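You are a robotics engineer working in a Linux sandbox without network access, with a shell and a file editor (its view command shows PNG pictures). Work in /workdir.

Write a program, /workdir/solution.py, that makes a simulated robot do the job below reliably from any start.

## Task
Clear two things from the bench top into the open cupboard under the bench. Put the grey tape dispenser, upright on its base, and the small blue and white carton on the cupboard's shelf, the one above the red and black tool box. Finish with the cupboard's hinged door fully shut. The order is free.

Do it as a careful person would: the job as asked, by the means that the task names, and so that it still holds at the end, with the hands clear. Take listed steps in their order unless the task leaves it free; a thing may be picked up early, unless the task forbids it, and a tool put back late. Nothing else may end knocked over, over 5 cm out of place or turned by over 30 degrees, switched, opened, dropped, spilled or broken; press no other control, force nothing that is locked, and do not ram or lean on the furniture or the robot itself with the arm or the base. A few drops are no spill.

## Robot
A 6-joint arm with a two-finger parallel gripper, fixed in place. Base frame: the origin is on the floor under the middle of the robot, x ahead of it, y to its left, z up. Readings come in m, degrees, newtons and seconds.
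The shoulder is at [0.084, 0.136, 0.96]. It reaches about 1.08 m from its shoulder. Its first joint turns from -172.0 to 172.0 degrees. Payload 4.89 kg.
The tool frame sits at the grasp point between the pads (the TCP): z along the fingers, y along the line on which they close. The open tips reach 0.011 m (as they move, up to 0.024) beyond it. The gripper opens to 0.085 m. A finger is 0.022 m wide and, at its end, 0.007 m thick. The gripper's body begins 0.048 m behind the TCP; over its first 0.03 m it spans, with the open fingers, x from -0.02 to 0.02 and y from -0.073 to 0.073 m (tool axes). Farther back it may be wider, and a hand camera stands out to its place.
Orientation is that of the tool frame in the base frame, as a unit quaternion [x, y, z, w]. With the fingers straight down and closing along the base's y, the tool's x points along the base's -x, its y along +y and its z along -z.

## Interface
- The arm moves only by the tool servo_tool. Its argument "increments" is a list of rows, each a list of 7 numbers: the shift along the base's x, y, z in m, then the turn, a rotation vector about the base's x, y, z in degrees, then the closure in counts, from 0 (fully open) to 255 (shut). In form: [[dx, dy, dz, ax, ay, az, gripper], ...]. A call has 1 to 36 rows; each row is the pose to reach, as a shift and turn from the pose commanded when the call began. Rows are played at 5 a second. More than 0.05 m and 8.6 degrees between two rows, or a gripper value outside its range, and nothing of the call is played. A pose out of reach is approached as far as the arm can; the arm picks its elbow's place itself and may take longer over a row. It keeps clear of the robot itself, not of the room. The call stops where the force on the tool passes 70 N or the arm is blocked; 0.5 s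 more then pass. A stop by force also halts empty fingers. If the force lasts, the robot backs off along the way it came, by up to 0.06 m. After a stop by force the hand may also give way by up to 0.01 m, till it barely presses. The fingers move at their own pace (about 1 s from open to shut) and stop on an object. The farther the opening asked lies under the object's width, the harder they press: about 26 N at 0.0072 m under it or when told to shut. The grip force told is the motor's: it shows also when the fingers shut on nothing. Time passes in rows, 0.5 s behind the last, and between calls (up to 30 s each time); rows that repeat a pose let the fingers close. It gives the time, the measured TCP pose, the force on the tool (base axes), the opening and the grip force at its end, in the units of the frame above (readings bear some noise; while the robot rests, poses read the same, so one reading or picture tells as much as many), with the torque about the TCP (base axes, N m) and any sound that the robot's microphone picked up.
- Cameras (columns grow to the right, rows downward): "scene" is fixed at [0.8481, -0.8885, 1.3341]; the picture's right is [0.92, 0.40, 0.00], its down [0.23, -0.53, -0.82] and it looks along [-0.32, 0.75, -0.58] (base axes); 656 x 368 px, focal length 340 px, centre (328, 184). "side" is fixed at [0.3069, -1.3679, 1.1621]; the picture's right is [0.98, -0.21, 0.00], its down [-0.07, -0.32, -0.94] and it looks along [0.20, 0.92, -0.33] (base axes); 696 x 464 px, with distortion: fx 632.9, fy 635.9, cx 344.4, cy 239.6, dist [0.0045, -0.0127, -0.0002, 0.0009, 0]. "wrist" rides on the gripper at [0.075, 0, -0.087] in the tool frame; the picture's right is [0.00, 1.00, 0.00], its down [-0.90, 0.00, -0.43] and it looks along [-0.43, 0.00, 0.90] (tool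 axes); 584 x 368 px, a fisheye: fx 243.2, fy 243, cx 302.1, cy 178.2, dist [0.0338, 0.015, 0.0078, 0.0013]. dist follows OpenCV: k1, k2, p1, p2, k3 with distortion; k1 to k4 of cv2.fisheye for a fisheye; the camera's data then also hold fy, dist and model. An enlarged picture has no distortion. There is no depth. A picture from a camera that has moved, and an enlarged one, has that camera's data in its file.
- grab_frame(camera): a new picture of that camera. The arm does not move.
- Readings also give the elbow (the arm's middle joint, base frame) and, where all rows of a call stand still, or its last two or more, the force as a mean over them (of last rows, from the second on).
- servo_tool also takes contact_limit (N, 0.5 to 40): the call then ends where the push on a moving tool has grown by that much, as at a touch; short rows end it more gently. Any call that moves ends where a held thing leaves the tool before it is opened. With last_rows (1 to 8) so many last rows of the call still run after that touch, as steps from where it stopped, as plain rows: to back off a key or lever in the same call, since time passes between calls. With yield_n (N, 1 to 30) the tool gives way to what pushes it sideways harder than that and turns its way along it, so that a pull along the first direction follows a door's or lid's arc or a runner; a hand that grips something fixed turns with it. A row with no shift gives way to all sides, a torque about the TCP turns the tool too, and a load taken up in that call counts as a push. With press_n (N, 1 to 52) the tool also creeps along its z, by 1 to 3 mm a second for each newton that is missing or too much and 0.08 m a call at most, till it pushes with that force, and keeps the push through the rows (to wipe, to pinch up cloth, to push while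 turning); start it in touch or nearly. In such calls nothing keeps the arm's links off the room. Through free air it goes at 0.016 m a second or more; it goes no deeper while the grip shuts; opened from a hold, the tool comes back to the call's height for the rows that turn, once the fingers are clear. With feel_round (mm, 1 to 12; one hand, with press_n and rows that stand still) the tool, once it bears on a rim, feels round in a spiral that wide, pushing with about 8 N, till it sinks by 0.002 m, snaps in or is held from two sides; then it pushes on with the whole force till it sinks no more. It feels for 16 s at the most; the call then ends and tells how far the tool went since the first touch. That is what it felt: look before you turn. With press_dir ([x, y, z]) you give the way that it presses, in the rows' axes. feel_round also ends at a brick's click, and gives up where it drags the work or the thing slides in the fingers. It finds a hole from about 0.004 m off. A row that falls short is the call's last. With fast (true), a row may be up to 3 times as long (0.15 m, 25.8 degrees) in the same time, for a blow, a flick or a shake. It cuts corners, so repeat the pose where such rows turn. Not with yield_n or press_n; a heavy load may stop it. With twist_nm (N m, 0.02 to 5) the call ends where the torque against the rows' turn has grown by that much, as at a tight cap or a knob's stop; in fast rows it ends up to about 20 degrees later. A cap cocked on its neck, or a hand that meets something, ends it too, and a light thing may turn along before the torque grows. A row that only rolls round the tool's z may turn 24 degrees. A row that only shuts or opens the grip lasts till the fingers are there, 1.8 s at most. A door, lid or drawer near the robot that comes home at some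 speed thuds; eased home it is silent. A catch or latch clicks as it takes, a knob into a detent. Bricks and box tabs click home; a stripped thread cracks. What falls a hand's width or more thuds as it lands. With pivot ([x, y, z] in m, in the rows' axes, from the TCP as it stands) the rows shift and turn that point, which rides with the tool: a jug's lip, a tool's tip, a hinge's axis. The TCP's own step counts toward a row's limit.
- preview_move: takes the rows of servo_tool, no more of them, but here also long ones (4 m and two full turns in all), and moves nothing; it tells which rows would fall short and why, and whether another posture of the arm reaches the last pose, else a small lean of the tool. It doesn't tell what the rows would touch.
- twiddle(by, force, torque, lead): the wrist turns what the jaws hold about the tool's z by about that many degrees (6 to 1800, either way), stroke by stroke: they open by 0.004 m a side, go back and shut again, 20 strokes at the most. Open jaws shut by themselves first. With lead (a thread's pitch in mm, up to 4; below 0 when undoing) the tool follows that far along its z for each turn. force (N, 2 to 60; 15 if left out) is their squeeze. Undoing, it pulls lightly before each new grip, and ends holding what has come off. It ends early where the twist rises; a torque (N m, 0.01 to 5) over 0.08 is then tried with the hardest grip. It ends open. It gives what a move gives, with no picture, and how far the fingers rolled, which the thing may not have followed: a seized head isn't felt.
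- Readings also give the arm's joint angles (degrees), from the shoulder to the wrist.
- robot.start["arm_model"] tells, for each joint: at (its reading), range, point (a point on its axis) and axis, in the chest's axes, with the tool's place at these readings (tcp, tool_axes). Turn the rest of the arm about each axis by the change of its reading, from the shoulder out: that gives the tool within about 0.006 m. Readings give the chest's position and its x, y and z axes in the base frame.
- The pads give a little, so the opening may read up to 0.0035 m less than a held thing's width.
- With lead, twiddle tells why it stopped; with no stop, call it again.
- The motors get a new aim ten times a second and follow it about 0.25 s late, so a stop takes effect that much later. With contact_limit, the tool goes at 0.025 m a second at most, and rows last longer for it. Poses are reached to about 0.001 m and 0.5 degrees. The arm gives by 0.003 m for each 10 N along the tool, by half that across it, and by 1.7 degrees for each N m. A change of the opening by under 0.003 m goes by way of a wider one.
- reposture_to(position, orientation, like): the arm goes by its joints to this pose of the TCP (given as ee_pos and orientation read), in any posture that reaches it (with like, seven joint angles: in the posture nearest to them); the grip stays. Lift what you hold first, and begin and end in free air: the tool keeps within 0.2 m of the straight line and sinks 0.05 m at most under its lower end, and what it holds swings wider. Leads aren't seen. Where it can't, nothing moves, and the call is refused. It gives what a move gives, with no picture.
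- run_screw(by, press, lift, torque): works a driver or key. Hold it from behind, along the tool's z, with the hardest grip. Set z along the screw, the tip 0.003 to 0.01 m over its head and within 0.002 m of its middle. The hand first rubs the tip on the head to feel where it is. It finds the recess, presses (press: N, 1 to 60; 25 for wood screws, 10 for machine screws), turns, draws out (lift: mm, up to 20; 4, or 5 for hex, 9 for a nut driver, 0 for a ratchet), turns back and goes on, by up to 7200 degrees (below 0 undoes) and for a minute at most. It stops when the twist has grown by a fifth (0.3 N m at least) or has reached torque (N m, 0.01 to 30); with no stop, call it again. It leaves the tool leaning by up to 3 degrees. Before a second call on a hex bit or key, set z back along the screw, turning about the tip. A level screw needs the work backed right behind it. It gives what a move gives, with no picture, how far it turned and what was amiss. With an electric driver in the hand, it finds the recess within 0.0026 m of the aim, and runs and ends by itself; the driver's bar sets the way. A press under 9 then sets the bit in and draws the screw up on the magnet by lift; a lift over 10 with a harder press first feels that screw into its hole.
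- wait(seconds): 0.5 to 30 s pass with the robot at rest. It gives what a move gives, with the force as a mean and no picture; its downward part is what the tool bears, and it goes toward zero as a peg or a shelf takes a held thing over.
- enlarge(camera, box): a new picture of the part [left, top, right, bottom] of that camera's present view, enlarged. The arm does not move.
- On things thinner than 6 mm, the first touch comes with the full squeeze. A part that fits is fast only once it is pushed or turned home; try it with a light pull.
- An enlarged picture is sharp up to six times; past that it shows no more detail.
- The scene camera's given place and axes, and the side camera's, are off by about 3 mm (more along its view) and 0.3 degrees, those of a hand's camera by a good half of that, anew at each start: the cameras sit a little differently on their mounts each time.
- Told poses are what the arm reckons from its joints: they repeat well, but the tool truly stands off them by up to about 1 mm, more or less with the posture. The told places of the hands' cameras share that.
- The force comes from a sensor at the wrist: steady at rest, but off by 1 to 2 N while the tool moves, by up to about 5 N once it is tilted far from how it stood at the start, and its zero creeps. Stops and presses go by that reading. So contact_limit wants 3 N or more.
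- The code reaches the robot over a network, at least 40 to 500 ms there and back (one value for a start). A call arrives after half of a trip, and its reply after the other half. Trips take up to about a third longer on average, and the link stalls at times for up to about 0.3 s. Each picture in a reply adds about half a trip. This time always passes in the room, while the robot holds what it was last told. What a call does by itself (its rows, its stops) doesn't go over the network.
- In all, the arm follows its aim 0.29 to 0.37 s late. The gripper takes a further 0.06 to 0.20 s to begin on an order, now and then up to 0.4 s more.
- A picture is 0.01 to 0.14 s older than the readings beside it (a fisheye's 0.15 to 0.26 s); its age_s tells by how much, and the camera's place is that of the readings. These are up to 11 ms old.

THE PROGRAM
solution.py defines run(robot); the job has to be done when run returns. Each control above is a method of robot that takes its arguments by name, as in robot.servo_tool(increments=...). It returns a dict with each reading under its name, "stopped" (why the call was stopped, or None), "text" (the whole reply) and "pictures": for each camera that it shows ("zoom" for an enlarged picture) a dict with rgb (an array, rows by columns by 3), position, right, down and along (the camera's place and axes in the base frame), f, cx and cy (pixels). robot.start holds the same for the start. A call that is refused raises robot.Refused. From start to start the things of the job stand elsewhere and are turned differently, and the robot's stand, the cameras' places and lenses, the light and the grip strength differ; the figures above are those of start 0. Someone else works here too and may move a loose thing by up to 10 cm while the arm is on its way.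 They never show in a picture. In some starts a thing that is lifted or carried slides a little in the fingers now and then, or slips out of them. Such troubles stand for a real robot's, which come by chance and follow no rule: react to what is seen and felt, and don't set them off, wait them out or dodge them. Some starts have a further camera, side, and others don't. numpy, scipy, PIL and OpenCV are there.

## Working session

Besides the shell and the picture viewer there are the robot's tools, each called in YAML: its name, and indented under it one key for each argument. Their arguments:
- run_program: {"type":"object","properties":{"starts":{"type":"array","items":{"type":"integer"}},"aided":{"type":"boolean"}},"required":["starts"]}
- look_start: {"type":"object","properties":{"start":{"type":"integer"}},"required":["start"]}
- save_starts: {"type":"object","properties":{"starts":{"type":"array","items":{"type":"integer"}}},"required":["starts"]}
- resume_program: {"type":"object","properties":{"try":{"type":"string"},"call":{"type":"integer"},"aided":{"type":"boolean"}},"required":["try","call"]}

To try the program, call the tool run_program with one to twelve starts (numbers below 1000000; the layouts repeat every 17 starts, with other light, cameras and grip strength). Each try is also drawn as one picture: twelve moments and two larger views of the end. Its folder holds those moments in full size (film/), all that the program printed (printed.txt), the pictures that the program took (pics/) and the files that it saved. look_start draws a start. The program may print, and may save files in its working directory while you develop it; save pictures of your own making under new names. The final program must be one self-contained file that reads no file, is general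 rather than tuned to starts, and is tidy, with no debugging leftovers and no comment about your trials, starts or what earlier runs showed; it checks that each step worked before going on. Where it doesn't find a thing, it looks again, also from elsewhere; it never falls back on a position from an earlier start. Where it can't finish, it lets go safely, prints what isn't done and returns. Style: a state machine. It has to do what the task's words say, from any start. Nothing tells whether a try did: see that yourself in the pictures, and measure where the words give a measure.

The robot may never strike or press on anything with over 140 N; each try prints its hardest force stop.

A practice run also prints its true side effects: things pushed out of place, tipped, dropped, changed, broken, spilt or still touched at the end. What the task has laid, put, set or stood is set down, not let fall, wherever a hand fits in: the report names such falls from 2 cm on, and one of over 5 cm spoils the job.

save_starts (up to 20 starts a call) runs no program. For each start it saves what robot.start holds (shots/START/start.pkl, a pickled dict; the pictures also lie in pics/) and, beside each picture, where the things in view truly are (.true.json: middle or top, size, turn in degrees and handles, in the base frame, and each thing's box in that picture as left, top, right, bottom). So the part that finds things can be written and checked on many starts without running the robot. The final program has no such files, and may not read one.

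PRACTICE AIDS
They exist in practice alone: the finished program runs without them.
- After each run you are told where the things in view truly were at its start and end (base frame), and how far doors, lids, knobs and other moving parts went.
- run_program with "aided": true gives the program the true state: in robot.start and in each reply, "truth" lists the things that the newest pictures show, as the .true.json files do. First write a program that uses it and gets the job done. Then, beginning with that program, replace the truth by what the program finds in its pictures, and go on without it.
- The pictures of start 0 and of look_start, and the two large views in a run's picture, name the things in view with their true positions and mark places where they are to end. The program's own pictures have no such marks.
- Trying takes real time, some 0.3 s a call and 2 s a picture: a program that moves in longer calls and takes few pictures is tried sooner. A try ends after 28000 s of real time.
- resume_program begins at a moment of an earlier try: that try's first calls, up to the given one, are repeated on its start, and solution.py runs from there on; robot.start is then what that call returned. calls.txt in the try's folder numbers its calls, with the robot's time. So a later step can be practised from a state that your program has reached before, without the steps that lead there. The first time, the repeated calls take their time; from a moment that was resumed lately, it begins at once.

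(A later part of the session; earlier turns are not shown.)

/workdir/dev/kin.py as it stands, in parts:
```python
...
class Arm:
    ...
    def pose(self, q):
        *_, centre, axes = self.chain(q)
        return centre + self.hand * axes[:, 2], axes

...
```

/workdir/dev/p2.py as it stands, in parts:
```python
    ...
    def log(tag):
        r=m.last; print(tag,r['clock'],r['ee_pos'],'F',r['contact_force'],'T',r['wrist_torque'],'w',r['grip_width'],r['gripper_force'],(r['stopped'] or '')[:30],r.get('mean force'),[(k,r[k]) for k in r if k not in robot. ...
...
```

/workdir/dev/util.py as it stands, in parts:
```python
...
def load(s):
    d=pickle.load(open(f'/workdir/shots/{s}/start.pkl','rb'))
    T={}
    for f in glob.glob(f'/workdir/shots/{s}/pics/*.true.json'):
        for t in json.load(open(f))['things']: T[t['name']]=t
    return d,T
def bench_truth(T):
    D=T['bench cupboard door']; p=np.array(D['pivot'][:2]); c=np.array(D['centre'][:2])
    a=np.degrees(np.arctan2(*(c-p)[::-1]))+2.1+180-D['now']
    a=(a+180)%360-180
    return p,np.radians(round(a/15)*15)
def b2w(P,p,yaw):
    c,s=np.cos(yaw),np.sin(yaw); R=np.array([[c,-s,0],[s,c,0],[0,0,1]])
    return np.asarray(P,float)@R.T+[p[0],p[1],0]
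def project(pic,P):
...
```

```bash
cd /workdir/dev; cat > a4.py <<'EOF'
from util import *
import os
def feat(rgb):
    l=np.log(rgb.astype(float)+8);return np.stack([l[...,0]-l[...,1],l[...,1]-l[...,2],rgb.mean(-1)/100],-1)
np.set_printoptions(precision=2,suppress=True,floatmode='fixed',sign=' ')
for s in range(40):
    if not os.path.exists(f'../shots/{s}'):continue
    d,T=load(s);p,yaw=bench_truth(T);line=f'{s:2d} {len(d["pictures"])} {T["bench cupboard door"]["now"]}'
    for cam in('scene','wrist'):
        pic=d['pictures'][cam];F=feat(cv2.GaussianBlur(pic['rgb'],(0,0),1))
        def at(P):
            uv=project(pic,b2w(P,p,yaw)).astype(int);ok=(uv>=0).all(1)&(uv[:,0]<F.shape[1])&(uv[:,1]<(F.shape[0] if cam=='scene' else 205))
            return np.median(F[uv[ok,1],uv[ok,0]],0) if ok.any() else np.zeros(3)
        g=np.random.rand(500,3)
        line+=f' | {at(g*[1,.2,0]+[-1,0,.76])} {at(g*[.3,.5,0]+[-.6,-.5,0])}'
        if cam=='wrist':line+=f' {np.median(F[340:,260:340].reshape(-1,3),0)}'
    print(line)
EOF
python3 a4.py
```

```text
 0 3 90.0 | [ 0.28  0.03  1.04] [ 0.40  0.19  0.42] | [ 0.39  0.08  1.06] [ 0.28  0.28  1.36] [ 0.06  0.06  0.74]
 1 3 90.0 | [ 0.40  0.07  0.83] [ 0.29  0.26  1.05] | [ 0.38  0.06  0.81] [ 0.24  0.23  0.87] [ 0.03  0.05  0.52]
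 2 3 90.0 | [ 0.33  0.04  1.11] [ 0.22  0.23  0.95] | [ 0.40  0.02  0.79] [ 0.23  0.20  0.85] [ 0.01  0.03  0.59]
 3 3 90.0 | [ 0.37  0.15  1.10] [ 0.33  0.36  1.15] | [ 0.47  0.11  1.04] [ 0.29  0.33  1.34] [ 0.08  0.09  0.65]
 4 3 90.0 | [ 0.24  0.08  1.28] [ 0.56  0.25  0.42] | [ 0.22  0.04  1.49] [ 0.26  0.24  1.27] [ 0.05  0.03  0.60]
 5 3 90.0 | [ 0.35  0.10  1.17] [ 0.29  0.29  1.29] | [ 0.59  0.12  0.98] [ 0.32  0.33  1.37] [ 0.08  0.09  0.83]
 6 3 90.0 | [ 0.30 -0.01  0.96] [ 0.22  0.14  0.99] | [ 0.50  0.04  0.94] [ 0.31  0.24  1.10] [ 0.10  0.04  0.46]
 7 3 90.0 | [ 0.27  0.03  0.89] [ 0.18  0.20  0.97] | [ 0.43  0.07  1.01] [ 0.25  0.28  1.08] [ 0.01  0.07  0.63]
 8 3 90.0 | [ 0.22 -0.01  1.16] [ 0.34  0.17  0.47] | [ 0.37  0.04  1.05] [ 0.27  0.24  1.10] [ 0.06  0.05  0.53]
 9 3 90.0 | [ 0.26  0.02  1.53] [ 0.25  0.20  1.63] | [ 0.50  0.02  1.18] [ 0.25  0.25  1.57] [ 0.08  0.04  0.67]
10 3 90.0 | [ 0.19  0.06  1.39] [ 0.24  0.22  1.20] | [ 0.41  0.06  0.87] [ 0.25  0.23  1.28] [ 0.06  0.05  0.58]
11 3 90.0 | [ 0.47  0.05  0.79] [ 0.28  0.19  0.97] | [ 0.41  0.06  0.70] [ 0.28  0.23  0.89] [ 0.03 -0.02  0.60]
12 3 90.0 | [ 0.28  0.04  0.97] [ 0.53  0.22  0.30] | [ 0.32  0.05  1.03] [ 0.24  0.25  1.18] [ 0.03  0.07  0.54]
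13 3 90.0 | [ 0.25  0.07  1.33] [ 0.28  0.28  1.06] | [ 0.20  0.04  1.29] [ 0.21  0.22  1.12] [ 0.00  0.02  0.51]
14 3 90.0 | [ 0.32  0.05  1.01] [ 0.27  0.25  1.17] | [ 0.48  0.09  0.69] [ 0.26  0.26  1.11] [ 0.07  0.08  0.46]
15 3 90.0 | [ 0.43  0.09  0.93] [ 0.34  0.27  0.91] | [ 0.55  0.10  0.84] [ 0.31  0.29  1.32] [ 0.15  0.08  0.47]
16 3 90.0 | [ 0.33  0.13  1.12] [ 0.32  0.28  0.76] | [ 0.54  0.11  0.82] [ 0.34  0.31  0.73] [ 0.05  0.03  0.68]
17 3 90.0 | [ 0.26  0.03  1.05] [ 0.19  0.21  1.11] | [ 0.35  0.07  1.19] [ 0.28  0.27  1.31] [ 0.05  0.05  0.76]
18 3 90.0 | [ 0.35  0.04  1.32] [ 0.30  0.20  1.29] | [ 0.36  0.04  0.95] [ 0.29  0.24  0.93] [ 0.06  0.07  0.58]
19 3 90.0 | [ 0.38  0.06  1.04] [ 0.29  0.25  0.96] | [ 0.37  0.04  0.93] [ 0.25  0.25  1.01] [ 0.00  0.00  0.74]
20 3 90.0 | [ 0.44  0.11  0.93] [ 0.33  0.33  1.14] | [ 0.49  0.15  0.69] [ 0.30  0.33  1.00] [ 0.07  0.10  0.61]
21 3 90.0 | [ 0.38  0.01  0.94] [ 0.29  0.25  1.05] | [ 0.53  0.03  0.92] [ 0.29  0.23  1.20] [ 0.06 -0.01  0.93]
22 3 90.0 | [ 0.24  0.06  1.09] [ 0.23  0.24  0.98] | [ 0.56  0.12  0.92] [ 0.32  0.32  1.05] [ 0.07  0.08  0.63]
23 3 90.0 | [ 0.39  0.08  0.81] [ 0.30  0.31  1.10] | [ 0.49  0.11  0.83] [ 0.29  0.33  1.31] [ 0.06  0.10  0.72]
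24 3 90.0 | [ 0.37  0.06  0.99] [ 0.31  0.26  1.12] | [ 0.47  0.06  0.87] [ 0.29  0.27  1.26] [ 0.06  0.07  0.70]
25 3 90.0 | [ 0.31  0.03  0.88] [ 0.25  0.23  0.86] | [ 0.48  0.04  0.82] [ 0.27  0.24  0.98] [ 0.01 -0.04  0.61]
26 3 90.0 | [ 0.36  0.07  1.01] [ 0.28  0.25  1.22] | [ 0.45  0.07  0.78] [ 0.25  0.25  1.34] [ 0.06  0.05  0.57]
27 3 90.0 | [ 0.32  0.07  0.93] [ 0.27  0.25  1.03] | [ 0.53  0.09  0.80] [ 0.30  0.26  1.07] [ 0.09  0.06  0.48]
28 3 90.0 | [ 0.24  0.02  1.30] [ 0.26  0.22  0.97] | [ 0.50  0.07  1.06] [ 0.29  0.26  1.04] [ 0.06  0.07  0.79]
29 3 90.0 | [ 0.36  0.15  1.31] [ 0.25  0.31  1.41] | [ 0.48  0.14  1.03] [ 0.28  0.33  1.31] [ 0.03  0.07  0.91]
30 3 90.0 | [ 0.36  0.14  1.06] [ 0.31  0.28  1.04] | [ 0.49  0.12  0.78] [ 0.29  0.28  1.00] [ 0.04  0.03  0.52]
31 3 90.0 | [ 0.31  0.07  1.11] [ 0.54  0.24  0.40] | [ 0.44  0.06  0.85] [ 0.21  0.23  1.39] [ 0.03  0.03  0.61]
32 3 90.0 | [ 0.39  0.13  0.98] [ 0.31  0.34  1.14] | [ 0.51  0.11  0.81] [ 0.25  0.30  1.22] [ 0.09  0.09  0.48]
33 3 90.0 | [ 0.36  0.03  0.92] [ 0.23  0.20  0.93] | [ 0.52  0.14  0.64] [ 0.30  0.30  0.76] [ 0.06  0.10  0.70]
34 3 90.0 | [ 0.52  0.06  0.86] [ 0.33  0.22  1.15] | [ 0.39  0.02  1.44] [ 0.33  0.25  1.38] [ 0.09  0.01  0.80]
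35 3 90.0 | [ 0.46  0.08  0.92] [ 0.26  0.20  1.13] | [ 0.35  0.10  1.03] [ 0.31  0.26  1.04] [ 0.10  0.09  0.48]
36 3 90.0 | [ 0.29  0.09  1.18] [ 0.32  0.34  0.86] | [ 0.24  0.07  1.25] [ 0.27  0.28  0.98] [ 0.03  0.04  0.55]
37 3 90.0 | [ 0.39  0.10  0.98] [ 0.30  0.31  1.18] | [ 0.42  0.07  0.98] [ 0.26  0.26  1.27] [ 0.04  0.00  0.72]
38 3 90.0 | [ 0.24  0.00  1.08] [ 0.24  0.18  1.01] | [ 0.15  0.00  1.42] [ 0.25  0.20  1.09] [ 0.01  0.00  0.61]
39 3 90.0 | [ 0.39  0.12  0.88] [ 0.30  0.28  0.97] | [ 0.36  0.14  1.01] [ 0.30  0.31  1.05] [ 0.09  0.11  0.50]
```

```bash
cd /workdir/dev; cat > s0_head.py <<'EOF'
"""Put the tape dispenser and the carton on the cupboard's shelf, then shut the cupboard's door.

The job is a state machine (class Job). The bench, its door and the two things are found by
fitting their shapes to pictures, and every route is checked against those shapes before the
arm takes it. Lengths are in m and angles in radians, in the base frame unless said otherwise.
"""
from dataclasses import dataclass, replace
from enum import Enum
from functools import cached_property
from itertools import product

import cv2
import numpy as np
from scipy.optimize import differential_evolution, minimize
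from scipy.spatial.transform import Rotation

DEG = np.pi / 180
UP = np.array([0.0, 0.0, 1.0])


# ---------------------------------------------------------------- geometry

def level(angle):
    """The level unit vector with this bearing."""
    return np.array([np.cos(angle), np.sin(angle), 0.0])


def turn(angle):
    """The axes of a frame turned about the vertical."""
    return np.column_stack([level(angle), level(angle + np.pi / 2), UP])


def bearing(vector):
    return np.arctan2(vector[1], vector[0])


def wrap(angle, period=2 * np.pi):
    return (angle + period / 2) % period - period / 2


def corners(low, high):
    return np.array(list(product(*zip(low, high))), float)


@dataclass
class Box:
    """A box that spans low..high in a frame of its own."""
    low: tuple
    high: tuple
    origin: np.ndarray
    axes: np.ndarray

    def distance(self, points):
        local = (points - self.origin) @ self.axes
        return np.linalg.norm(local - np.clip(local, self.low, self.high), axis=-1)

    def is_hit(self, origin, rays):
        start, rays = (origin - self.origin) @ self.axes, self.axes.T @ rays.T + 1e-12
        first, second = (self.low - start)[:, None] / rays, (self.high - start)[:, None] / rays
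        enter, leave = np.minimum(first, second).max(0), np.maximum(first, second).min(0)
        return leave > np.maximum(enter, 0)


EOF
cat > s1_picture.py <<'EOF'
# ---------------------------------------------------------------- pictures

def ramp(value, zero, one):
    return np.clip((value - zero) / (one - zero), 0, 1)


class Picture:
    """One camera's picture in a reply of the robot."""

    def __init__(self, reply, camera):
        data = reply["pictures"][camera]
        self.rgb = np.asarray(data["rgb"], np.float32)
        self.origin = np.array(data["position"], float)
        self.axes = np.column_stack([data["right"], data["down"], data["along"]])
        self.lens = np.array([[data["f"], 0, data["cx"] - 0.5],
                              [0, data.get("fy", data["f"]), data["cy"] - 0.5],
                              [0, 0, 1]])
        self.dist = np.array(data.get("dist", np.zeros(4)), float)
        self.fisheye = data.get("model") == "fisheye"
        self.usable = np.ones(self.rgb.shape[:2], bool)
        if self.fisheye:
            rim = [self.origin + self.axes @ (2 * level(a) + UP) for a in np.arange(72) * 5 * DEG]
            self.usable = self.outline(np.array(rim), 0)
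        if camera == "wrist":
            self.leave_out_gripper(reply)

    def pixels(self, points):
        local = (points - self.origin) @ self.axes
        flat = local[:, :2] / np.maximum(local[:, 2:], 1e-3)
        if self.fisheye:
            return cv2.fisheye.distortPoints(flat[None], self.lens, self.dist)[0]
        flat, none = np.column_stack([flat, np.ones(len(flat))]), np.zeros(3)
        return cv2.projectPoints(flat, none, none, self.lens, self.dist)[0][:, 0]

    def rays(self, pixels):
        undistort = cv2.fisheye.undistortPoints if self.fisheye else cv2.undistortPoints
        flat = undistort(np.array(pixels, float).reshape(-1, 1, 2), self.lens, self.dist)[:, 0]
        return np.column_stack([flat, np.ones(len(flat))]) @ self.axes.T

    def at_height(self, pixels, height):
        """Where these pixels' rays come down to a height."""
        rays = self.rays(pixels)
        return self.origin + rays * (self.origin[2] - height) / np.maximum(-rays[:, 2:], 1e-3)

    def outline(self, points, margin):
        """The pixels that the convex body round these points covers."""
        mask = np.zeros(self.rgb.shape[:2], np.uint8)
        cv2.fillConvexPoly(mask, cv2.convexHull(np.rint(self.pixels(points)).astype(np.int32)), 1)
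        return cv2.dilate(mask, np.ones((2 * margin + 1,) * 2)) > 0

    def leave_out_gripper(self, reply):
        axes, half = Rotation.from_quat(reply["orientation"]).as_matrix(), reply["grip_width"] / 2
        tip = np.interp(half, [0, 0.028, 0.0425], [0.024, 0.019, 0.011])
        pad = corners((-0.011, half, tip - 0.038), (0.011, half + 0.008, tip))
        joint = corners((-0.016, half, tip - 0.055), (0.016, half + 0.031, tip - 0.037))
        knuckle = corners((-0.019, 0.01, -0.095), (0.019, 0.068, -0.075))
        palm = corners((-0.02, 0, -0.09), (0.02, 0.03, -0.048))
        for part, side in product((pad, np.vstack([joint, knuckle]), palm), (-1, 1)):
            self.usable &= ~self.outline(reply["ee_pos"] + part * (1, side, 1) @ axes.T, 3)

    @cached_property
    def tints(self):
        """Red over green and green over blue, as logarithms, for each pixel."""
        red, green, blue = np.log(cv2.GaussianBlur(self.rgb, (0, 0), 0.8) + 8).transpose(2, 0, 1)
        return red - green, green - blue

    @cached_property
    def wood_or_floor(self):
        """1 on the bench's red wood, -1 on the floor's ochre and 0 elsewhere."""
        redness, yellowness = self.tints
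        hue = np.arctan2(yellowness, redness)
        warm = self.usable & (np.hypot(redness, yellowness) > 0.2) & (abs(hue - 0.4) < 0.75)
        split = 0.45
        for _ in range(3):
            wood, floor = warm & (hue < split), warm & (hue >= split)
            if min(wood.sum(), floor.sum()) > 2000:
                split = (np.median(hue[wood]) + np.median(hue[floor])) / 2
        return wood.astype(np.float32) - floor


EOF
cat > s2_bench.py <<'EOF'
# ---------------------------------------------------------------- the bench

BENCH_TOP, SHELF_TOP = 0.76, 0.408
CUPBOARD_WIDTH, BOARD = 0.48, 0.018
DOOR_TOP = 0.726


@dataclass(frozen=True)
class Bench:
    """The bench's frame: on the floor under the hinge, u to the right, v into the bench."""
    x: float
    y: float
    yaw: float
    door_angle: float

    def point(self, u, v, z):
        return turn(self.yaw) @ (u, v, z) + (self.x, self.y, 0)

    def local(self, points):
        return (points - self.point(0, 0, 0)) @ turn(self.yaw)

    def box(self, low, high, angle=0.0):
        return Box(low, high, self.point(0, 0, 0), turn(self.yaw + angle))

    def top(self):
        return self.box((-2.4, -0.02, BENCH_TOP - 0.03), (0, 0.98, BENCH_TOP))

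    def carcass(self):
        return self.box((-CUPBOARD_WIDTH, BOARD, 0), (0, 0.98, BENCH_TOP))

    def door(self):
        return self.box((-CUPBOARD_WIDTH, 0, 0.09), (0, BOARD, DOOR_TOP), self.door_angle)

    def covers(self, origin, rays):
        return np.any([box.is_hit(origin, rays)
                       for box in (self.top(), self.carcass(), self.door())], axis=0)


class Outline:
    """Rays through the wood and the floor in some pictures, to which a bench is fitted."""

    def __init__(self, pictures, count, band=None):
        """Takes `count` rays a picture; with `band`, only that near to where the two meet."""
        self.views = []
        for picture in pictures:
            kind = picture.wood_or_floor
            chosen = kind != 0
            for side in (-1, 1) if band else ():
                solid = cv2.erode(np.uint8(kind == side), np.ones((3, 3)))
                chosen &= cv2.dilate(solid, np.ones((2 * band + 3,) * 2)) > 0
            pixels = np.random.default_rng(0).permutation(np.argwhere(chosen))[:count]
            if len(pixels):
                self.views.append((picture.origin, picture.rays(pixels[:, ::-1]),
                                   kind[tuple(pixels.T)]))

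    def match(self, bench):
        """The share of the wood that this bench covers, less the floor that it covers."""
        covered = sum(kind @ bench.covers(origin, rays) for origin, rays, kind in self.views)
        return covered / max(sum((kind > 0).sum() for *_, kind in self.views), 1)

    def fit(self, make_bench, bounds, seed=0):
        best = differential_evolution(lambda values: -self.match(make_bench(*values)), bounds,
                                      strategy="rand1bin", recombination=0.9, popsize=12,
                                      maxiter=70, tol=1e-3, polish=False, seed=seed)
        return make_bench(*best.x), -best.fun


def find_bench(pictures, seed):
    """The bench anywhere round the robot, roughly, and how well it matches."""
    def seen_from_robot(u, v, yaw, door_angle):
        return Bench(*(turn(yaw) @ (u, v, 0))[:2], yaw, door_angle)

    bounds = [(-0.3, 1.3), (0.25, 1.1), (-np.pi, np.pi), (30 * DEG, 115 * DEG)]
    return Outline(pictures, 2000).fit(seen_from_robot, bounds, seed)


def refine_bench(pictures, rough):
    """The bench near a rough guess, from its edges, and how well it matches."""
    bench = rough
    for band, shift, angle in ((12, 0.05, 5 * DEG), (4, 0.012, 1.5 * DEG)):
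        middle = np.array([bench.x, bench.y, bench.yaw, bench.door_angle])
        span = np.array([shift, shift, angle, 2 * angle])
        bench, match = Outline(pictures, 4000, band).fit(Bench, np.c_[middle - span, middle + span])
    return bench, match


def measure_door(picture, bench):
    """The bench with its door at the angle that the picture shows, and how well it matches."""
    outline = Outline([picture], 20000, 10)
    guesses = [replace(bench, door_angle=angle) for angle in np.arange(0, 115, 0.5) * DEG]
    best = max(guesses, key=outline.match)
    return best, outline.match(best)


EOF
cat s0_head.py s1_picture.py s2_bench.py > vis.py
cat > t1.py <<'EOF'
from util import *; from vis import *; import time,sys
from multiprocessing import Pool
def f(s):
    d,T=load(s);p,yaw=bench_truth(T);t=time.time()
    P=[Picture(d,c) for c in('scene','wrist')]
    b,m=find_bench(P,0);t1=time.time();r,m2=refine_bench(P[1:],b)
    e=lambda b:np.r_[(np.array([b.x,b.y])-p)@turn(yaw)[:2,:2]*1000,(b.yaw-yaw)/DEG,b.door_angle/DEG].round(1)
    return f'{s} {e(b)} {m:.2f} | {e(r)} {m2:.2f} {t1-t:.1f} {time.time()-t1:.1f}'
np.set_printoptions(suppress=True)
for l in Pool(2).imap(f,range(40)):print(l)
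out=[]
for s in(0,9):
    d,T=load(s);row=[]
    for c in('scene','wrist'):
        P=Picture(d,c);im=P.rgb*.6;im[...,0]+=100*(P.wood_or_floor>0);im[...,1]+=100*(P.wood_or_floor<0);im[...,2]+=100*~P.usable;row.append(im)
    out.append(np.hstack(row))
Image.fromarray(np.vstack(out).astype(np.uint8)).save('/tmp/a.png')
EOF
OMP_NUM_THREADS=1 python3 t1.py | paste - -
```

```text
0 [-2.4 35.4  3.3 86.1] 0.83 | [ 0.7  4.3  0.2 89.2] 0.70 1.9 2.5	1 [-8.7 99.7  9.9 81.2] 0.80 | [-0.3 29.3  3.4 86.8] 0.60 2.1 2.5
2 [ 4.5  5.1  0.7 88.1] 0.95 | [-2.3 11.6  1.1 88.1] 0.70 2.0 2.4	3 [-74.9  65.7   5.   89.7] 0.85 | [-50.4   3.2   0.1  96.2] 0.53 1.9 2.8
4 [ 2.8 16.7  1.5 87.3] 0.85 | [ 3.9  4.9  0.3 88.9] 0.70 1.8 2.6	5 [-104.1   74.5    6.1   86.9] 0.89 | [-85.8   5.9   0.3  99.7] 0.66 1.4 2.6
6 [-97.8  35.9   3.1  94.2] 0.88 | [-54.6  -8.5  -1.   98.5] 0.57 1.8 2.9	7 [-23.8   0.3   0.   93.7] 0.97 | [ 4.  -1.1 -0.1 90.8] 0.85 1.6 1.9
8 [-2.   8.5  0.6 89.6] 0.93 | [-0.8 12.   0.5 88.5] 0.63 2.0 2.3	9 [-71.6  61.7   5.6  89.6] 0.88 | [-10.   -0.1   0.1  93.8] 0.77 1.6 2.3
10 [13.4 63.9 14.8 73.1] 0.84 | [26.2  3.4  8.4 77.6] 0.49 1.9 2.5	11 [-13.6 103.   11.4  80.2] 0.78 | [ 2.  46.5  4.9 84. ] 0.46 1.9 2.8
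12 [ 1.6  6.3  0.7 89. ] 0.95 | [ 1.2  4.2  0.5 89.2] 0.71 1.7 2.1	13 [ 2.2 12.5  1.1 88.6] 0.94 | [-1.5  6.6  0.4 89.9] 0.71 1.8 1.9
14 [19.2 31.5 11.9 74.4] 0.85 | [16.9  3.9  5.5 82.1] 0.55 2.0 2.7	15 [-131.2  117.9   14.4   88.4] 0.86 | [-70.9  82.1   7.9  94.4] 0.22 1.5 2.6
16 [-110.1   28.     2.4   98.7] 0.88 | [-51.6   1.3   0.1  97.9] 0.66 1.4 2.5	17 [-15.2  50.8   6.9  86. ] 0.83 | [-2.2  6.2  0.4 89.1] 0.70 1.6 3.0
18 [-47.3 100.8  10.8  86.2] 0.74 | [-6.7 55.2  4.4 85.5] 0.49 1.9 2.5	19 [-35.6 102.1  10.   84.9] 0.78 | [-1.4 49.   3.6 87. ] 0.56 1.8 2.9
20 [ 1.4  9.9  0.4 89. ] 0.95 | [-1.3  8.7  0.5 89.2] 0.64 2.0 2.0	21 [ 5.5  4.2  0.4 89.4] 0.97 | [ 9.5 -0.5 -0.1 90.2] 0.70 1.9 2.6
22 [-21.6   5.9   0.4  92.9] 0.87 | [ 7.  -0.7 -0.  90.9] 0.74 1.8 2.5	23 [-18.2  23.9   2.6  89.5] 0.93 | [ 8.7  6.2  0.5 87.8] 0.66 2.0 2.3
24 [-117.    51.     5.    92.2] 0.87 | [-85.8  -4.4  -0.5 101.7] 0.62 1.5 2.2	25 [-4.  12.5  1.2 88.7] 0.96 | [ 5.   0.  -0.  90.5] 0.83 1.8 2.2
26 [ 9.6 20.9  7.5 82.2] 0.80 | [ 3.2  0.2  1.5 87.5] 0.65 1.7 2.4	27 [-5.9 32.8  6.3 83.7] 0.89 | [ 1.   1.4  0.2 89.1] 0.58 1.7 1.9
28 [-13.4   6.3   0.5  91.8] 0.94 | [13.8  2.7  0.2 89.8] 0.80 1.2 1.5	29 [-25.8  25.5   3.3  89. ] 0.88 | [-14.5   1.8  -0.   92.1] 0.80 1.5 1.6
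30 [ 6.5 77.4  9.  76.9] 0.86 | [ 7.2 31.3  2.6 85.9] 0.53 1.6 2.7	31 [ 5.8  7.9  4.4 83.5] 0.90 | [-7.9  5.  -1.5 91.5] 0.67 1.7 2.2
32 [ 0.9 13.   1.1 88.1] 0.95 | [10.   3.3  0.2 90.3] 0.91 2.0 2.1	33 [-2.   0.6  0.  89.5] 0.98 | [-7.3  2.5  0.2 90.6] 0.72 1.7 2.1
34 [-115.2   -0.    -0.2  104. ] 0.77 | [-31.5  -0.   -0.2  96. ] 0.58 1.8 2.0	35 [-11.6  41.6   4.9  87. ] 0.79 | [-2.5 11.   0.9 88.6] 0.58 1.8 2.6
36 [-4.5  6.6  0.9 89.2] 0.88 | [-0.5  6.4  0.6 88.9] 0.68 1.4 1.5	37 [ 3.9 10.1  0.6 88.9] 0.95 | [ 1.1  8.7  0.3 89.1] 0.66 1.8 2.8
38 [-22.9  26.5   3.1  91. ] 0.78 | [ 2.7 -0.4  0.9 88.3] 0.74 1.3 1.4	39 [-17.5  85.9  10.6  82.6] 0.72 | [-3.  35.4  4.2 85.4] 0.53 1.4 1.8
```

View /tmp/a.png

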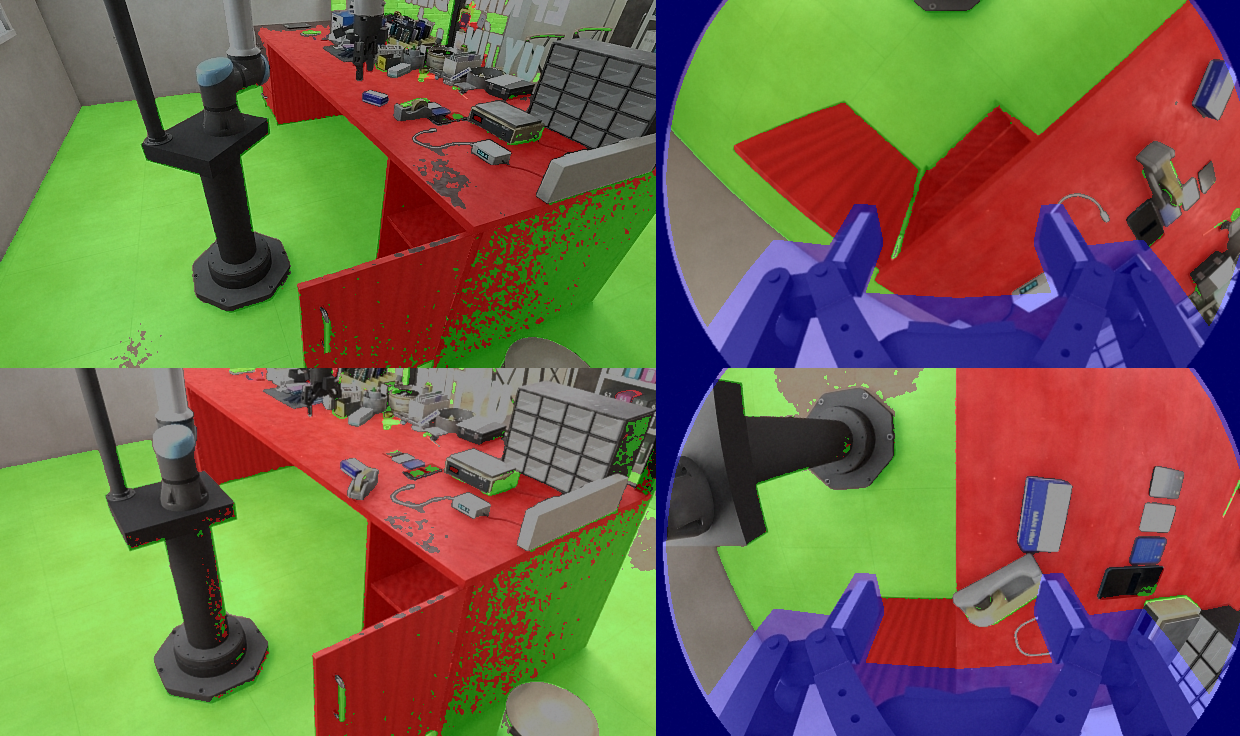

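```bash
cd /workdir/dev; python3 - <<'EOF'
from util import *; from vis import *
for s,pts in((0,[((272,124),0),((254,26),.76),((593,300),0)]),(9,[((205,117),0),((590,283),0)]),(3,[((128,522-368),0),((59,402-368),.76)]),(14,[((1893-1312,466-368),.76),((1795-1312,612-368),0)])):
    d,T=load(s);p,yaw=bench_truth(T);P=Picture(d,'scene');b=Bench(*p,yaw,0)
    for px,z in pts:print(s,b.local(P.at_height([px],z)).round(3))
s=open('s1_picture.py').read()
s=s.replace("joint = corners((-0.016, half, tip - 0.055), (0.016, half + 0.031, tip - 0.037))","joint = corners((-0.0135, half, tip - 0.055), (0.0135, half + 0.028, tip - 0.042))")
s=s.replace("palm = corners((-0.02, 0, -0.09), (0.02, 0.03, -0.048))","palm = corners((-0.011, 0, -0.09), (0.011, 0.03, -0.048))")
s=s.replace("knuckle = corners((-0.019, 0.01, -0.095), (0.019, 0.068, -0.075))","knuckle = corners((-0.016, 0.015, -0.095), (0.016, 0.068, -0.08))")
s=s.replace("        return wood.astype(np.float32) - floor\n","""        if floor.any():  # dark wood that mirrors the floor has its hue
            floor &= self.rgb[..., 1] > 0.5 * np.median(self.rgb[floor, 1])
        return wood.astype(np.float32) - floor
""")
open('s1_picture.py','w').write(s)
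EOF
```

```text
0 [[-2.344 -0.024  0.   ]]
0 [[-2.682 -0.022  0.76 ]]
0 [[0.016 0.887 0.   ]]
9 [[-2.383  0.023  0.   ]]
9 [[0.037 0.885 0.   ]]
3 [[-2.32   0.021  0.   ]]
3 [[-2.692 -0.044  0.76 ]]
14 [[0.072 0.979 0.76 ]]
14 [[0.003 0.618 0.   ]]
```

```bash
cd /workdir/dev; python3 - <<'EOF'
s=open('s2_bench.py').read()
s=s.replace("(-2.4, -0.02, BENCH_TOP - 0.03), (0, 0.98, BENCH_TOP)","(-2.7, -0.02, BENCH_TOP - 0.03), (0, 0.88, BENCH_TOP)")
s=s.replace("(0, 0.98, BENCH_TOP))\n","""(0, 0.88, BENCH_TOP))

    def drawers(self):
        return self.box((-2.7, 0, 0), (-2.3, 0.88, BENCH_TOP))
""")
s=s.replace("""        return np.any([box.is_hit(origin, rays)
                       for box in (self.top(), self.carcass(), self.door())], axis=0)""","""        parts = (self.top(), self.carcass(), self.drawers(), self.door())
        return np.any([part.is_hit(origin, rays) for part in parts], axis=0)""")
open('s2_bench.py','w').write(s)
EOF
cat > s3_things.py <<'EOF'
# ---------------------------------------------------------------- the two things

def prism(profile, near, far):
    """The corners of a convex side profile (x, z in mm) drawn out from y = near to far."""
    return np.array([(x, y, z) for x, z in profile for y in (near, far)]) / 1000


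def disc(x, z, radius):
    return [(x + radius * np.cos(a), z + radius * np.sin(a)) for a in np.arange(16) * np.pi / 8]


def oblong(left, right, bottom, top):
    return list(product((left, right), (bottom, top)))


def dispenser_parts():
    post = [(-73, 0), (-73, 56), (-60, 57), (-48, 34), (-48, 0)]
    waist = [(-50, 0), (-50, 31), (0, 35), (0, 0)]
    hump = [(-5, 0), (-5, 35), (24, 50), (36, 49), (62, 36), (72, 20), (73, 0)]
    parts = [("plain", prism(oblong(-73, 72, 0, 22), -18, 18)), ("plain", prism(post, -18, 18)),
             ("yellow", prism(disc(28, 40, 32), -9.5, 9.5)),
             ("yellow", prism([(-67, 57), (24, 72)], -9.5, 9.5))]
    for side in (-1, 1):
        parts.append(("any", prism(disc(28, 40, 15), 9.5 * side, 22 * side)))
        parts += [("plain", prism(piece, 18 * side, 28 * side)) for piece in (post, waist, hump)]
    return parts


def carton_parts():
    return [("plain", prism(oblong(-50, 50, 0, 9), -28, 28)),
            ("blue", prism(oblong(-50, 50, 9, 35), -28, 28)),
            ("plain", prism(oblong(-50, 50, 35, 35), -7, 28))]


@dataclass(frozen=True, eq=False)
class Thing:
    """A thing to put away, in its own frame: x along it, the origin under its middle."""
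    name: str
    size: tuple
    parts: list          # (colour, corners) of convex parts; later ones hide earlier ones
    mark: str            # the colour that tells it from other things


DISPENSER = Thing("tape dispenser", (0.15, 0.058, 0.072), dispenser_parts(), "yellow")
CARTON = Thing("carton", (0.1, 0.056, 0.035), carton_parts(), "blue")
COLOURS = ("none", "any", "plain", "yellow", "blue")


@dataclass
class Sighting:
    """Where a thing stands, and how well it matched the picture there."""
    thing: Thing
    foot: np.ndarray
    yaw: float
    match: float = 0.0

    def box(self):
        length, width, height = self.thing.size
        return Box((-length / 2, -width / 2, 0), (length / 2, width / 2, height),
                   self.foot, turn(self.yaw))


def colour_shares(picture):
    """How much each pixel looks like each colour of the things, and like bench or floor."""
    redness, yellowness = picture.tints
    plain = ramp(np.hypot(redness - 0.05, yellowness - 0.04), 0.2, 0.1)
    yellow = ramp(yellowness - redness, 0.06, 0.14) * ramp(yellowness, 0.12, 0.2)
    blue = ramp(-yellowness, 0.1, 0.3)
    ground = ramp(redness, 0.1, 0.2) * (1 - np.maximum.reduce([plain, yellow, blue]))
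    green = picture.rgb[..., 1]
    plain = plain * ramp(green / np.percentile(green[picture.usable] + 1, 25), 0.7, 1.1)
    return {"plain": plain, "yellow": yellow, "blue": blue, "any": 1 - ground, "ground": ground}


class Patch:
    """A square of a picture, laid flat on a level plane, in which a thing's shape is tried."""
    SIDE, STEP = 240, 0.0012

    def __init__(self, picture, shares, middle):
        self.origin, self.middle = picture.origin, middle
        grid = (np.indices((self.SIDE,) * 2)[::-1].reshape(2, -1).T - self.SIDE / 2) * self.STEP
        pixels = picture.pixels(middle + np.c_[grid, np.zeros(len(grid))])
        pixels = np.float32(pixels).reshape(self.SIDE, self.SIDE, 2)

        def flat(layer):
            return cv2.remap(np.float32(layer * picture.usable), pixels, None, cv2.INTER_LINEAR)

        self.usable = flat(1.0)
        self.gain = {colour: flat(shares[colour] - shares["ground"]) for colour in COLOURS[1:]}

    def paint(self, thing, foot, axes):
        """The colours, by number, that the thing would show in this pose."""
        canvas = np.zeros((self.SIDE,) * 2, np.uint8)
        across = (self.origin - foot) @ axes[:, 1]

        def depth(part):
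            low, high = part[1][:2, 1]
            return -abs(across - ((low + high) / 2 if low * high > 0 else 0))

        for colour, points in sorted(thing.parts, key=depth):
            rays = foot + points @ axes.T - self.origin
            flat = self.origin + rays * (self.middle - self.origin)[2] / np.minimum(rays[:, 2:], -0.01)
            pixels = ((flat - self.middle)[:, :2] / self.STEP + self.SIDE / 2) * 16
            cv2.fillConvexPoly(canvas, cv2.convexHull(pixels.astype(np.int32)),
                               COLOURS.index(colour), shift=4)
        return canvas

    def tally(self, thing, foot, axes):
        """For each colour of the thing: the summed gain, the area seen and the whole area."""
        canvas, rows = self.paint(thing, foot, axes), []
        for colour in (thing.mark, "plain", "any"):
            mask = cv2.compare(canvas, COLOURS.index(colour), cv2.CMP_EQ)
            means = [cv2.mean(layer, mask)[0] for layer in (self.gain[colour], self.usable)]
            rows.append(np.array(means + [1]) * cv2.countNonZero(mask))
        return np.array(rows)

    def match(self, thing, foot, axes):
        """From 1, where its mark and its body are both just as expected, down to -1."""
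        gain, seen, area = self.tally(thing, foot, axes)[:2].T
        return min(gain / np.maximum(seen, 0.45 * area + 1))

    def fit(self, thing, guesses):
        """The best sighting near some guesses (foot, yaw) of one height."""
        height = guesses[0][0][2]

        def cost(pose):
            return -self.tally(thing, np.r_[pose[:2], height], turn(pose[2]))[:, 0].sum()

        def improve(pose, step):
            simplex = pose + np.vstack([np.zeros(3), np.diag([step, step, 15 * step])])
            options = {"initial_simplex": simplex, "xatol": 3e-4, "fatol": 2, "maxfev": 120}
            return minimize(cost, pose, method="Nelder-Mead", options=options).x

        poses = sorted((np.r_[foot[:2], yaw] for foot, yaw in guesses), key=cost)
        poses = poses[:2] + [pose for pose in poses if abs(wrap(pose[2] - poses[0][2])) > 2][:1]
        best = improve(min((improve(pose, 0.012) for pose in poses), key=cost), 0.004)
        foot = np.r_[best[:2], height]
        return Sighting(thing, foot, wrap(best[2]), self.match(thing, foot, turn(best[2])))


def find_thing(picture, thing, height, may_be_at):
    """The best sighting of a thing standing at this height where `may_be_at` allows, or None."""
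    shares = colour_shares(picture)
    marked = np.uint8((shares[thing.mark] > 0.5) & picture.usable)
    _, _, stats, centres = cv2.connectedComponentsWithStats(
        cv2.morphologyEx(marked, cv2.MORPH_CLOSE, np.ones((3, 3))))
    mark_height = 0.85 * thing.size[2]
    spots = picture.at_height(centres, height + mark_height)
    areas = stats[:, cv2.CC_STAT_AREA]
    blobs = [i for i in np.argsort(-areas) if i and areas[i] > 25 and may_be_at(spots[i])]
    sightings = []
    for spot in spots[blobs[:5]]:
        shifts = [(0, 0), (0.03, 0), (-0.03, 0), (0, 0.017), (0, -0.017)]
        guesses = [(spot + turn(yaw) @ (*shift, -mark_height), yaw)
                   for yaw in np.arange(0, 360, 15) * DEG for shift in shifts]
        sightings.append(Patch(picture, shares, spot).fit(thing, guesses))
    return max(sightings, key=lambda sighting: sighting.match, default=None)


EOF
cat s0_head.py s1_picture.py s2_bench.py s3_things.py > vis.py
cat > t2.py <<'EOF'
from util import *; from vis import *; import time,sys
from multiprocessing import Pool
def f(s):
    d,T=load(s);p,yaw=bench_truth(T);b=Bench(*p,yaw,0);P=Picture(d,'wrist');o=f'{s:2d}'
    for th,n in((DISPENSER,'tape dispenser'),(CARTON,'spare parts carton')):
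        t=time.time();c=np.array(T[n]['centre'])
        vis=(P.outline(c+corners(-np.array(th.size)/2,np.array(th.size)/2)@turn(T[n]['yaw']*DEG).T,0)&P.usable).sum()
        r=find_thing(P,th,.76,lambda x:b.top().distance(x)<.1 and np.hypot(*x[:2])<1.05)
        o+=f' | px {vis:5d} '+('None'+' '*26 if r is None else '%.2f %6.1f %6.1f %6.1f %.1f'%(r.match,*((r.foot-c)[:2]*1000),wrap(r.yaw-T[n]['yaw']*DEG)/DEG,time.time()-t))
    return o
for l in Pool(2).imap(f,range(40)):print(l)
EOF
export OMP_NUM_THREADS=1; python3 t1.py | cut -d'|' -f1 | paste - - - -; python3 t2.py
```

```text
0 [ 0.5  2.9 -0.1 90.3] 0.98 	1 [ 3.3  3.1  0.6 89.7] 0.96 	2 [ 4.1  0.6  0.2 89.4] 0.97 	3 [ 4.7 12.9  0.8 88.4] 0.95 
4 [ 5.8  8.1  0.8 87.5] 0.95 	5 [-15.   17.9   1.3  88. ] 0.96 	6 [ 2.2  2.5 -0.1 89.6] 0.98 	7 [-1.8  0.8  0.1 90.8] 0.99 
8 [-2.8  1.5 -0.2 91. ] 0.98 	9 [ 3.1  0.5  0.2 90.1] 0.99 	10 [-3.6  4.3  0.8 89. ] 0.97 	11 [ 8.5  6.3  0.5 87.5] 0.96 
12 [-5.8  1.7  0.  90.8] 0.98 	13 [-0.9 10.4  0.9 89.1] 0.97 	14 [-7.8  8.  -0.5 91.6] 0.97 	15 [ 8.1 10.5  1.  89.2] 0.94 
16 [-5.1  3.8  0.3 91. ] 0.96 	17 [-4.   2.7  0.2 90.3] 0.99 	18 [-3.9  8.4  0.6 89.6] 0.95 	19 [ 0.6 10.3  0.3 89.5] 0.97 
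20 [-2.5  8.7  0.4 89.6] 0.97 	21 [ 1.5 11.9  0.9 89.4] 0.97 	22 [ 7.3  9.4  0.9 87.7] 0.98 	23 [-0.2 16.   1.3 87.7] 0.96 
24 [-9.   8.   0.5 90.5] 0.97 	25 [-10.4  -5.3  -0.7  93.5] 0.98 	26 [-6.7  7.4 -0.3 91.6] 0.96 	27 [-1.3 12.3  1.5 88.5] 0.95 
28 [-10.3   8.1   0.6  91.5] 0.98 	29 [-5.   2.6  0.2 90.9] 0.98 	30 [ 4.7  8.3  0.6 88.4] 0.95 	31 [-5.9  1.4  0.6 89.5] 0.98 
32 [-1.7 -2.9 -0.5 90.8] 0.98 	33 [-3.9 -2.3 -0.1 90.1] 0.99 	34 [-7.4  2.5  0.  90.8] 0.93 	35 [-7.9  8.8  0.3 90. ] 0.94 
36 [-5.5  1.9  0.2 90. ] 0.90 	37 [-4.  13.1  1.2 89.3] 0.97 	38 [ 2.2 -0.7  0.8 89.4] 0.96 	39 [-7.8  3.7  0.9 89.9] 0.92 
 0 | px  3136 0.76    0.6   -0.3    0.0 0.5 | px  1634 0.72    0.9   -1.5   -3.4 1.0
 1 | px  1981 0.56    0.2   -2.8    0.8 1.1 | px     0 0.15  241.8  -86.5  -29.5 0.4
 2 | px  2773 0.59   10.8   20.8  179.3 1.0 | px     0 None                          
 3 | px  3670 0.89   -0.7    0.4   -0.8 0.9 | px  4053 0.86    1.0   -0.8    0.0 1.0
 4 | px  6893 0.88    1.1   -2.4    1.1 0.4 | px     0 -0.00  230.7  -65.9   42.8 0.3
 5 | px  2438 0.82   -4.0    3.6    2.5 2.1 | px  2973 0.84    0.3    0.8   -0.4 0.9
 6 | px  4805 0.86    2.6   -0.6    0.1 0.4 | px  2658 0.76    3.2    1.7   -2.4 0.6
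 7 | px  5487 0.83   -1.8    1.0   -0.1 1.7 | px  2924 0.88   -0.1    1.0   -0.2 0.9
 8 | px  2750 0.76   -0.0    2.0   -0.6 0.9 | px     0 -0.01  353.8  -38.7  -74.3 0.3
 9 | px  5043 0.74   -0.1   -1.0   -0.2 2.4 | px  3294 0.87    1.5   -1.8    0.2 0.9
10 | px     0 None                           | px     0 None                          
11 | px  3037 0.81   -3.3    2.7   -0.4 0.4 | px     0 0.17  245.5 -186.8   93.7 0.3
12 | px  3962 0.88   -3.5   -0.2    1.1 0.9 | px  1138 0.65   -4.0   -0.7   -0.1 0.7
13 | px  3547 0.65    3.1    4.7   -6.4 1.0 | px     0 None                          
14 | px     0 None                           | px     0 None                          
15 | px  6817 0.71   -0.3   -2.7   -0.1 0.9 | px    29 0.09  222.1  105.0   75.7 1.0
16 | px  6793 0.79   -1.7   -0.1    0.7 1.2 | px  4032 0.93   -0.1    1.0    0.1 1.0
17 | px  1514 0.73    0.4    2.5    1.7 0.5 | px   724 0.51    1.9   -1.2    3.0 0.7
18 | px  3065 0.65   -0.4    1.7    0.9 0.4 | px   498 0.32  252.0  -62.8  -30.0 0.7
19 | px  2472 0.65   24.9   36.2  170.6 0.7 | px     0 -0.01  211.0 -139.5   36.8 0.2
20 | px  3861 0.83    0.8    5.2    0.4 0.9 | px     0 None                          
21 | px  4483 0.68    0.6    0.0   -0.7 2.0 | px  2300 0.86   -0.2    4.6   -0.6 0.9
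22 | px  4181 0.86   -0.2    0.3    0.1 1.9 | px  2696 0.89   -1.0    1.3    0.8 1.0
23 | px  3534 0.88    1.5    2.7   -1.2 0.4 | px  1145 0.64    0.5    0.3    0.6 0.9
24 | px  7736 0.94   -0.4   -1.0    0.0 0.9 | px  2919 0.70    0.2    0.3   -0.6 0.7
25 | px  4643 0.84    0.1    1.7   -0.5 1.6 | px  1273 0.64    0.7    2.4   -2.8 0.3
26 | px     0 0.00  530.1  282.5 -139.0 0.6 | px     0 None                          
27 | px     0 None                           | px     0 None                          
28 | px  4617 0.78    0.1    0.3    0.4 1.6 | px  2006 0.85   -0.2   -0.7    1.0 0.8
29 | px  5629 0.89   -0.3    1.4    0.2 0.8 | px  2503 0.89   -0.3    1.5    0.3 0.9
30 | px  3625 0.85    0.7   -1.2   -0.6 0.8 | px  1482 0.58    1.7   -2.8    1.2 0.8
31 | px     0 None                           | px     0 None                          
32 | px  5406 0.47    2.6   -0.2   -0.2 0.9 | px   199 0.07  206.7  127.4   -6.2 0.8
33 | px  5679 0.62   -0.1   -2.1   -0.7 1.1 | px   378 0.30  377.8  -46.9   -8.7 0.8
34 | px   532 None                           | px  2210 0.80   -0.4    1.4    0.6 0.5
35 | px   575 0.06  411.4   87.5   66.3 0.4 | px     0 None                          
36 | px  1965 0.59   25.1   23.3  160.9 0.3 | px    40 None                          
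37 | px  4349 0.38    1.4    3.2    1.5 0.3 | px   114 0.28  371.4    3.2 -116.5 0.4
38 | px  3438 0.75   -0.8   -4.5    0.4 0.5 | px     0 0.10  260.3  -96.2   36.0 0.3
39 | px  1152 0.47   10.3    8.7   -9.3 0.8 | px     0 None                          
```

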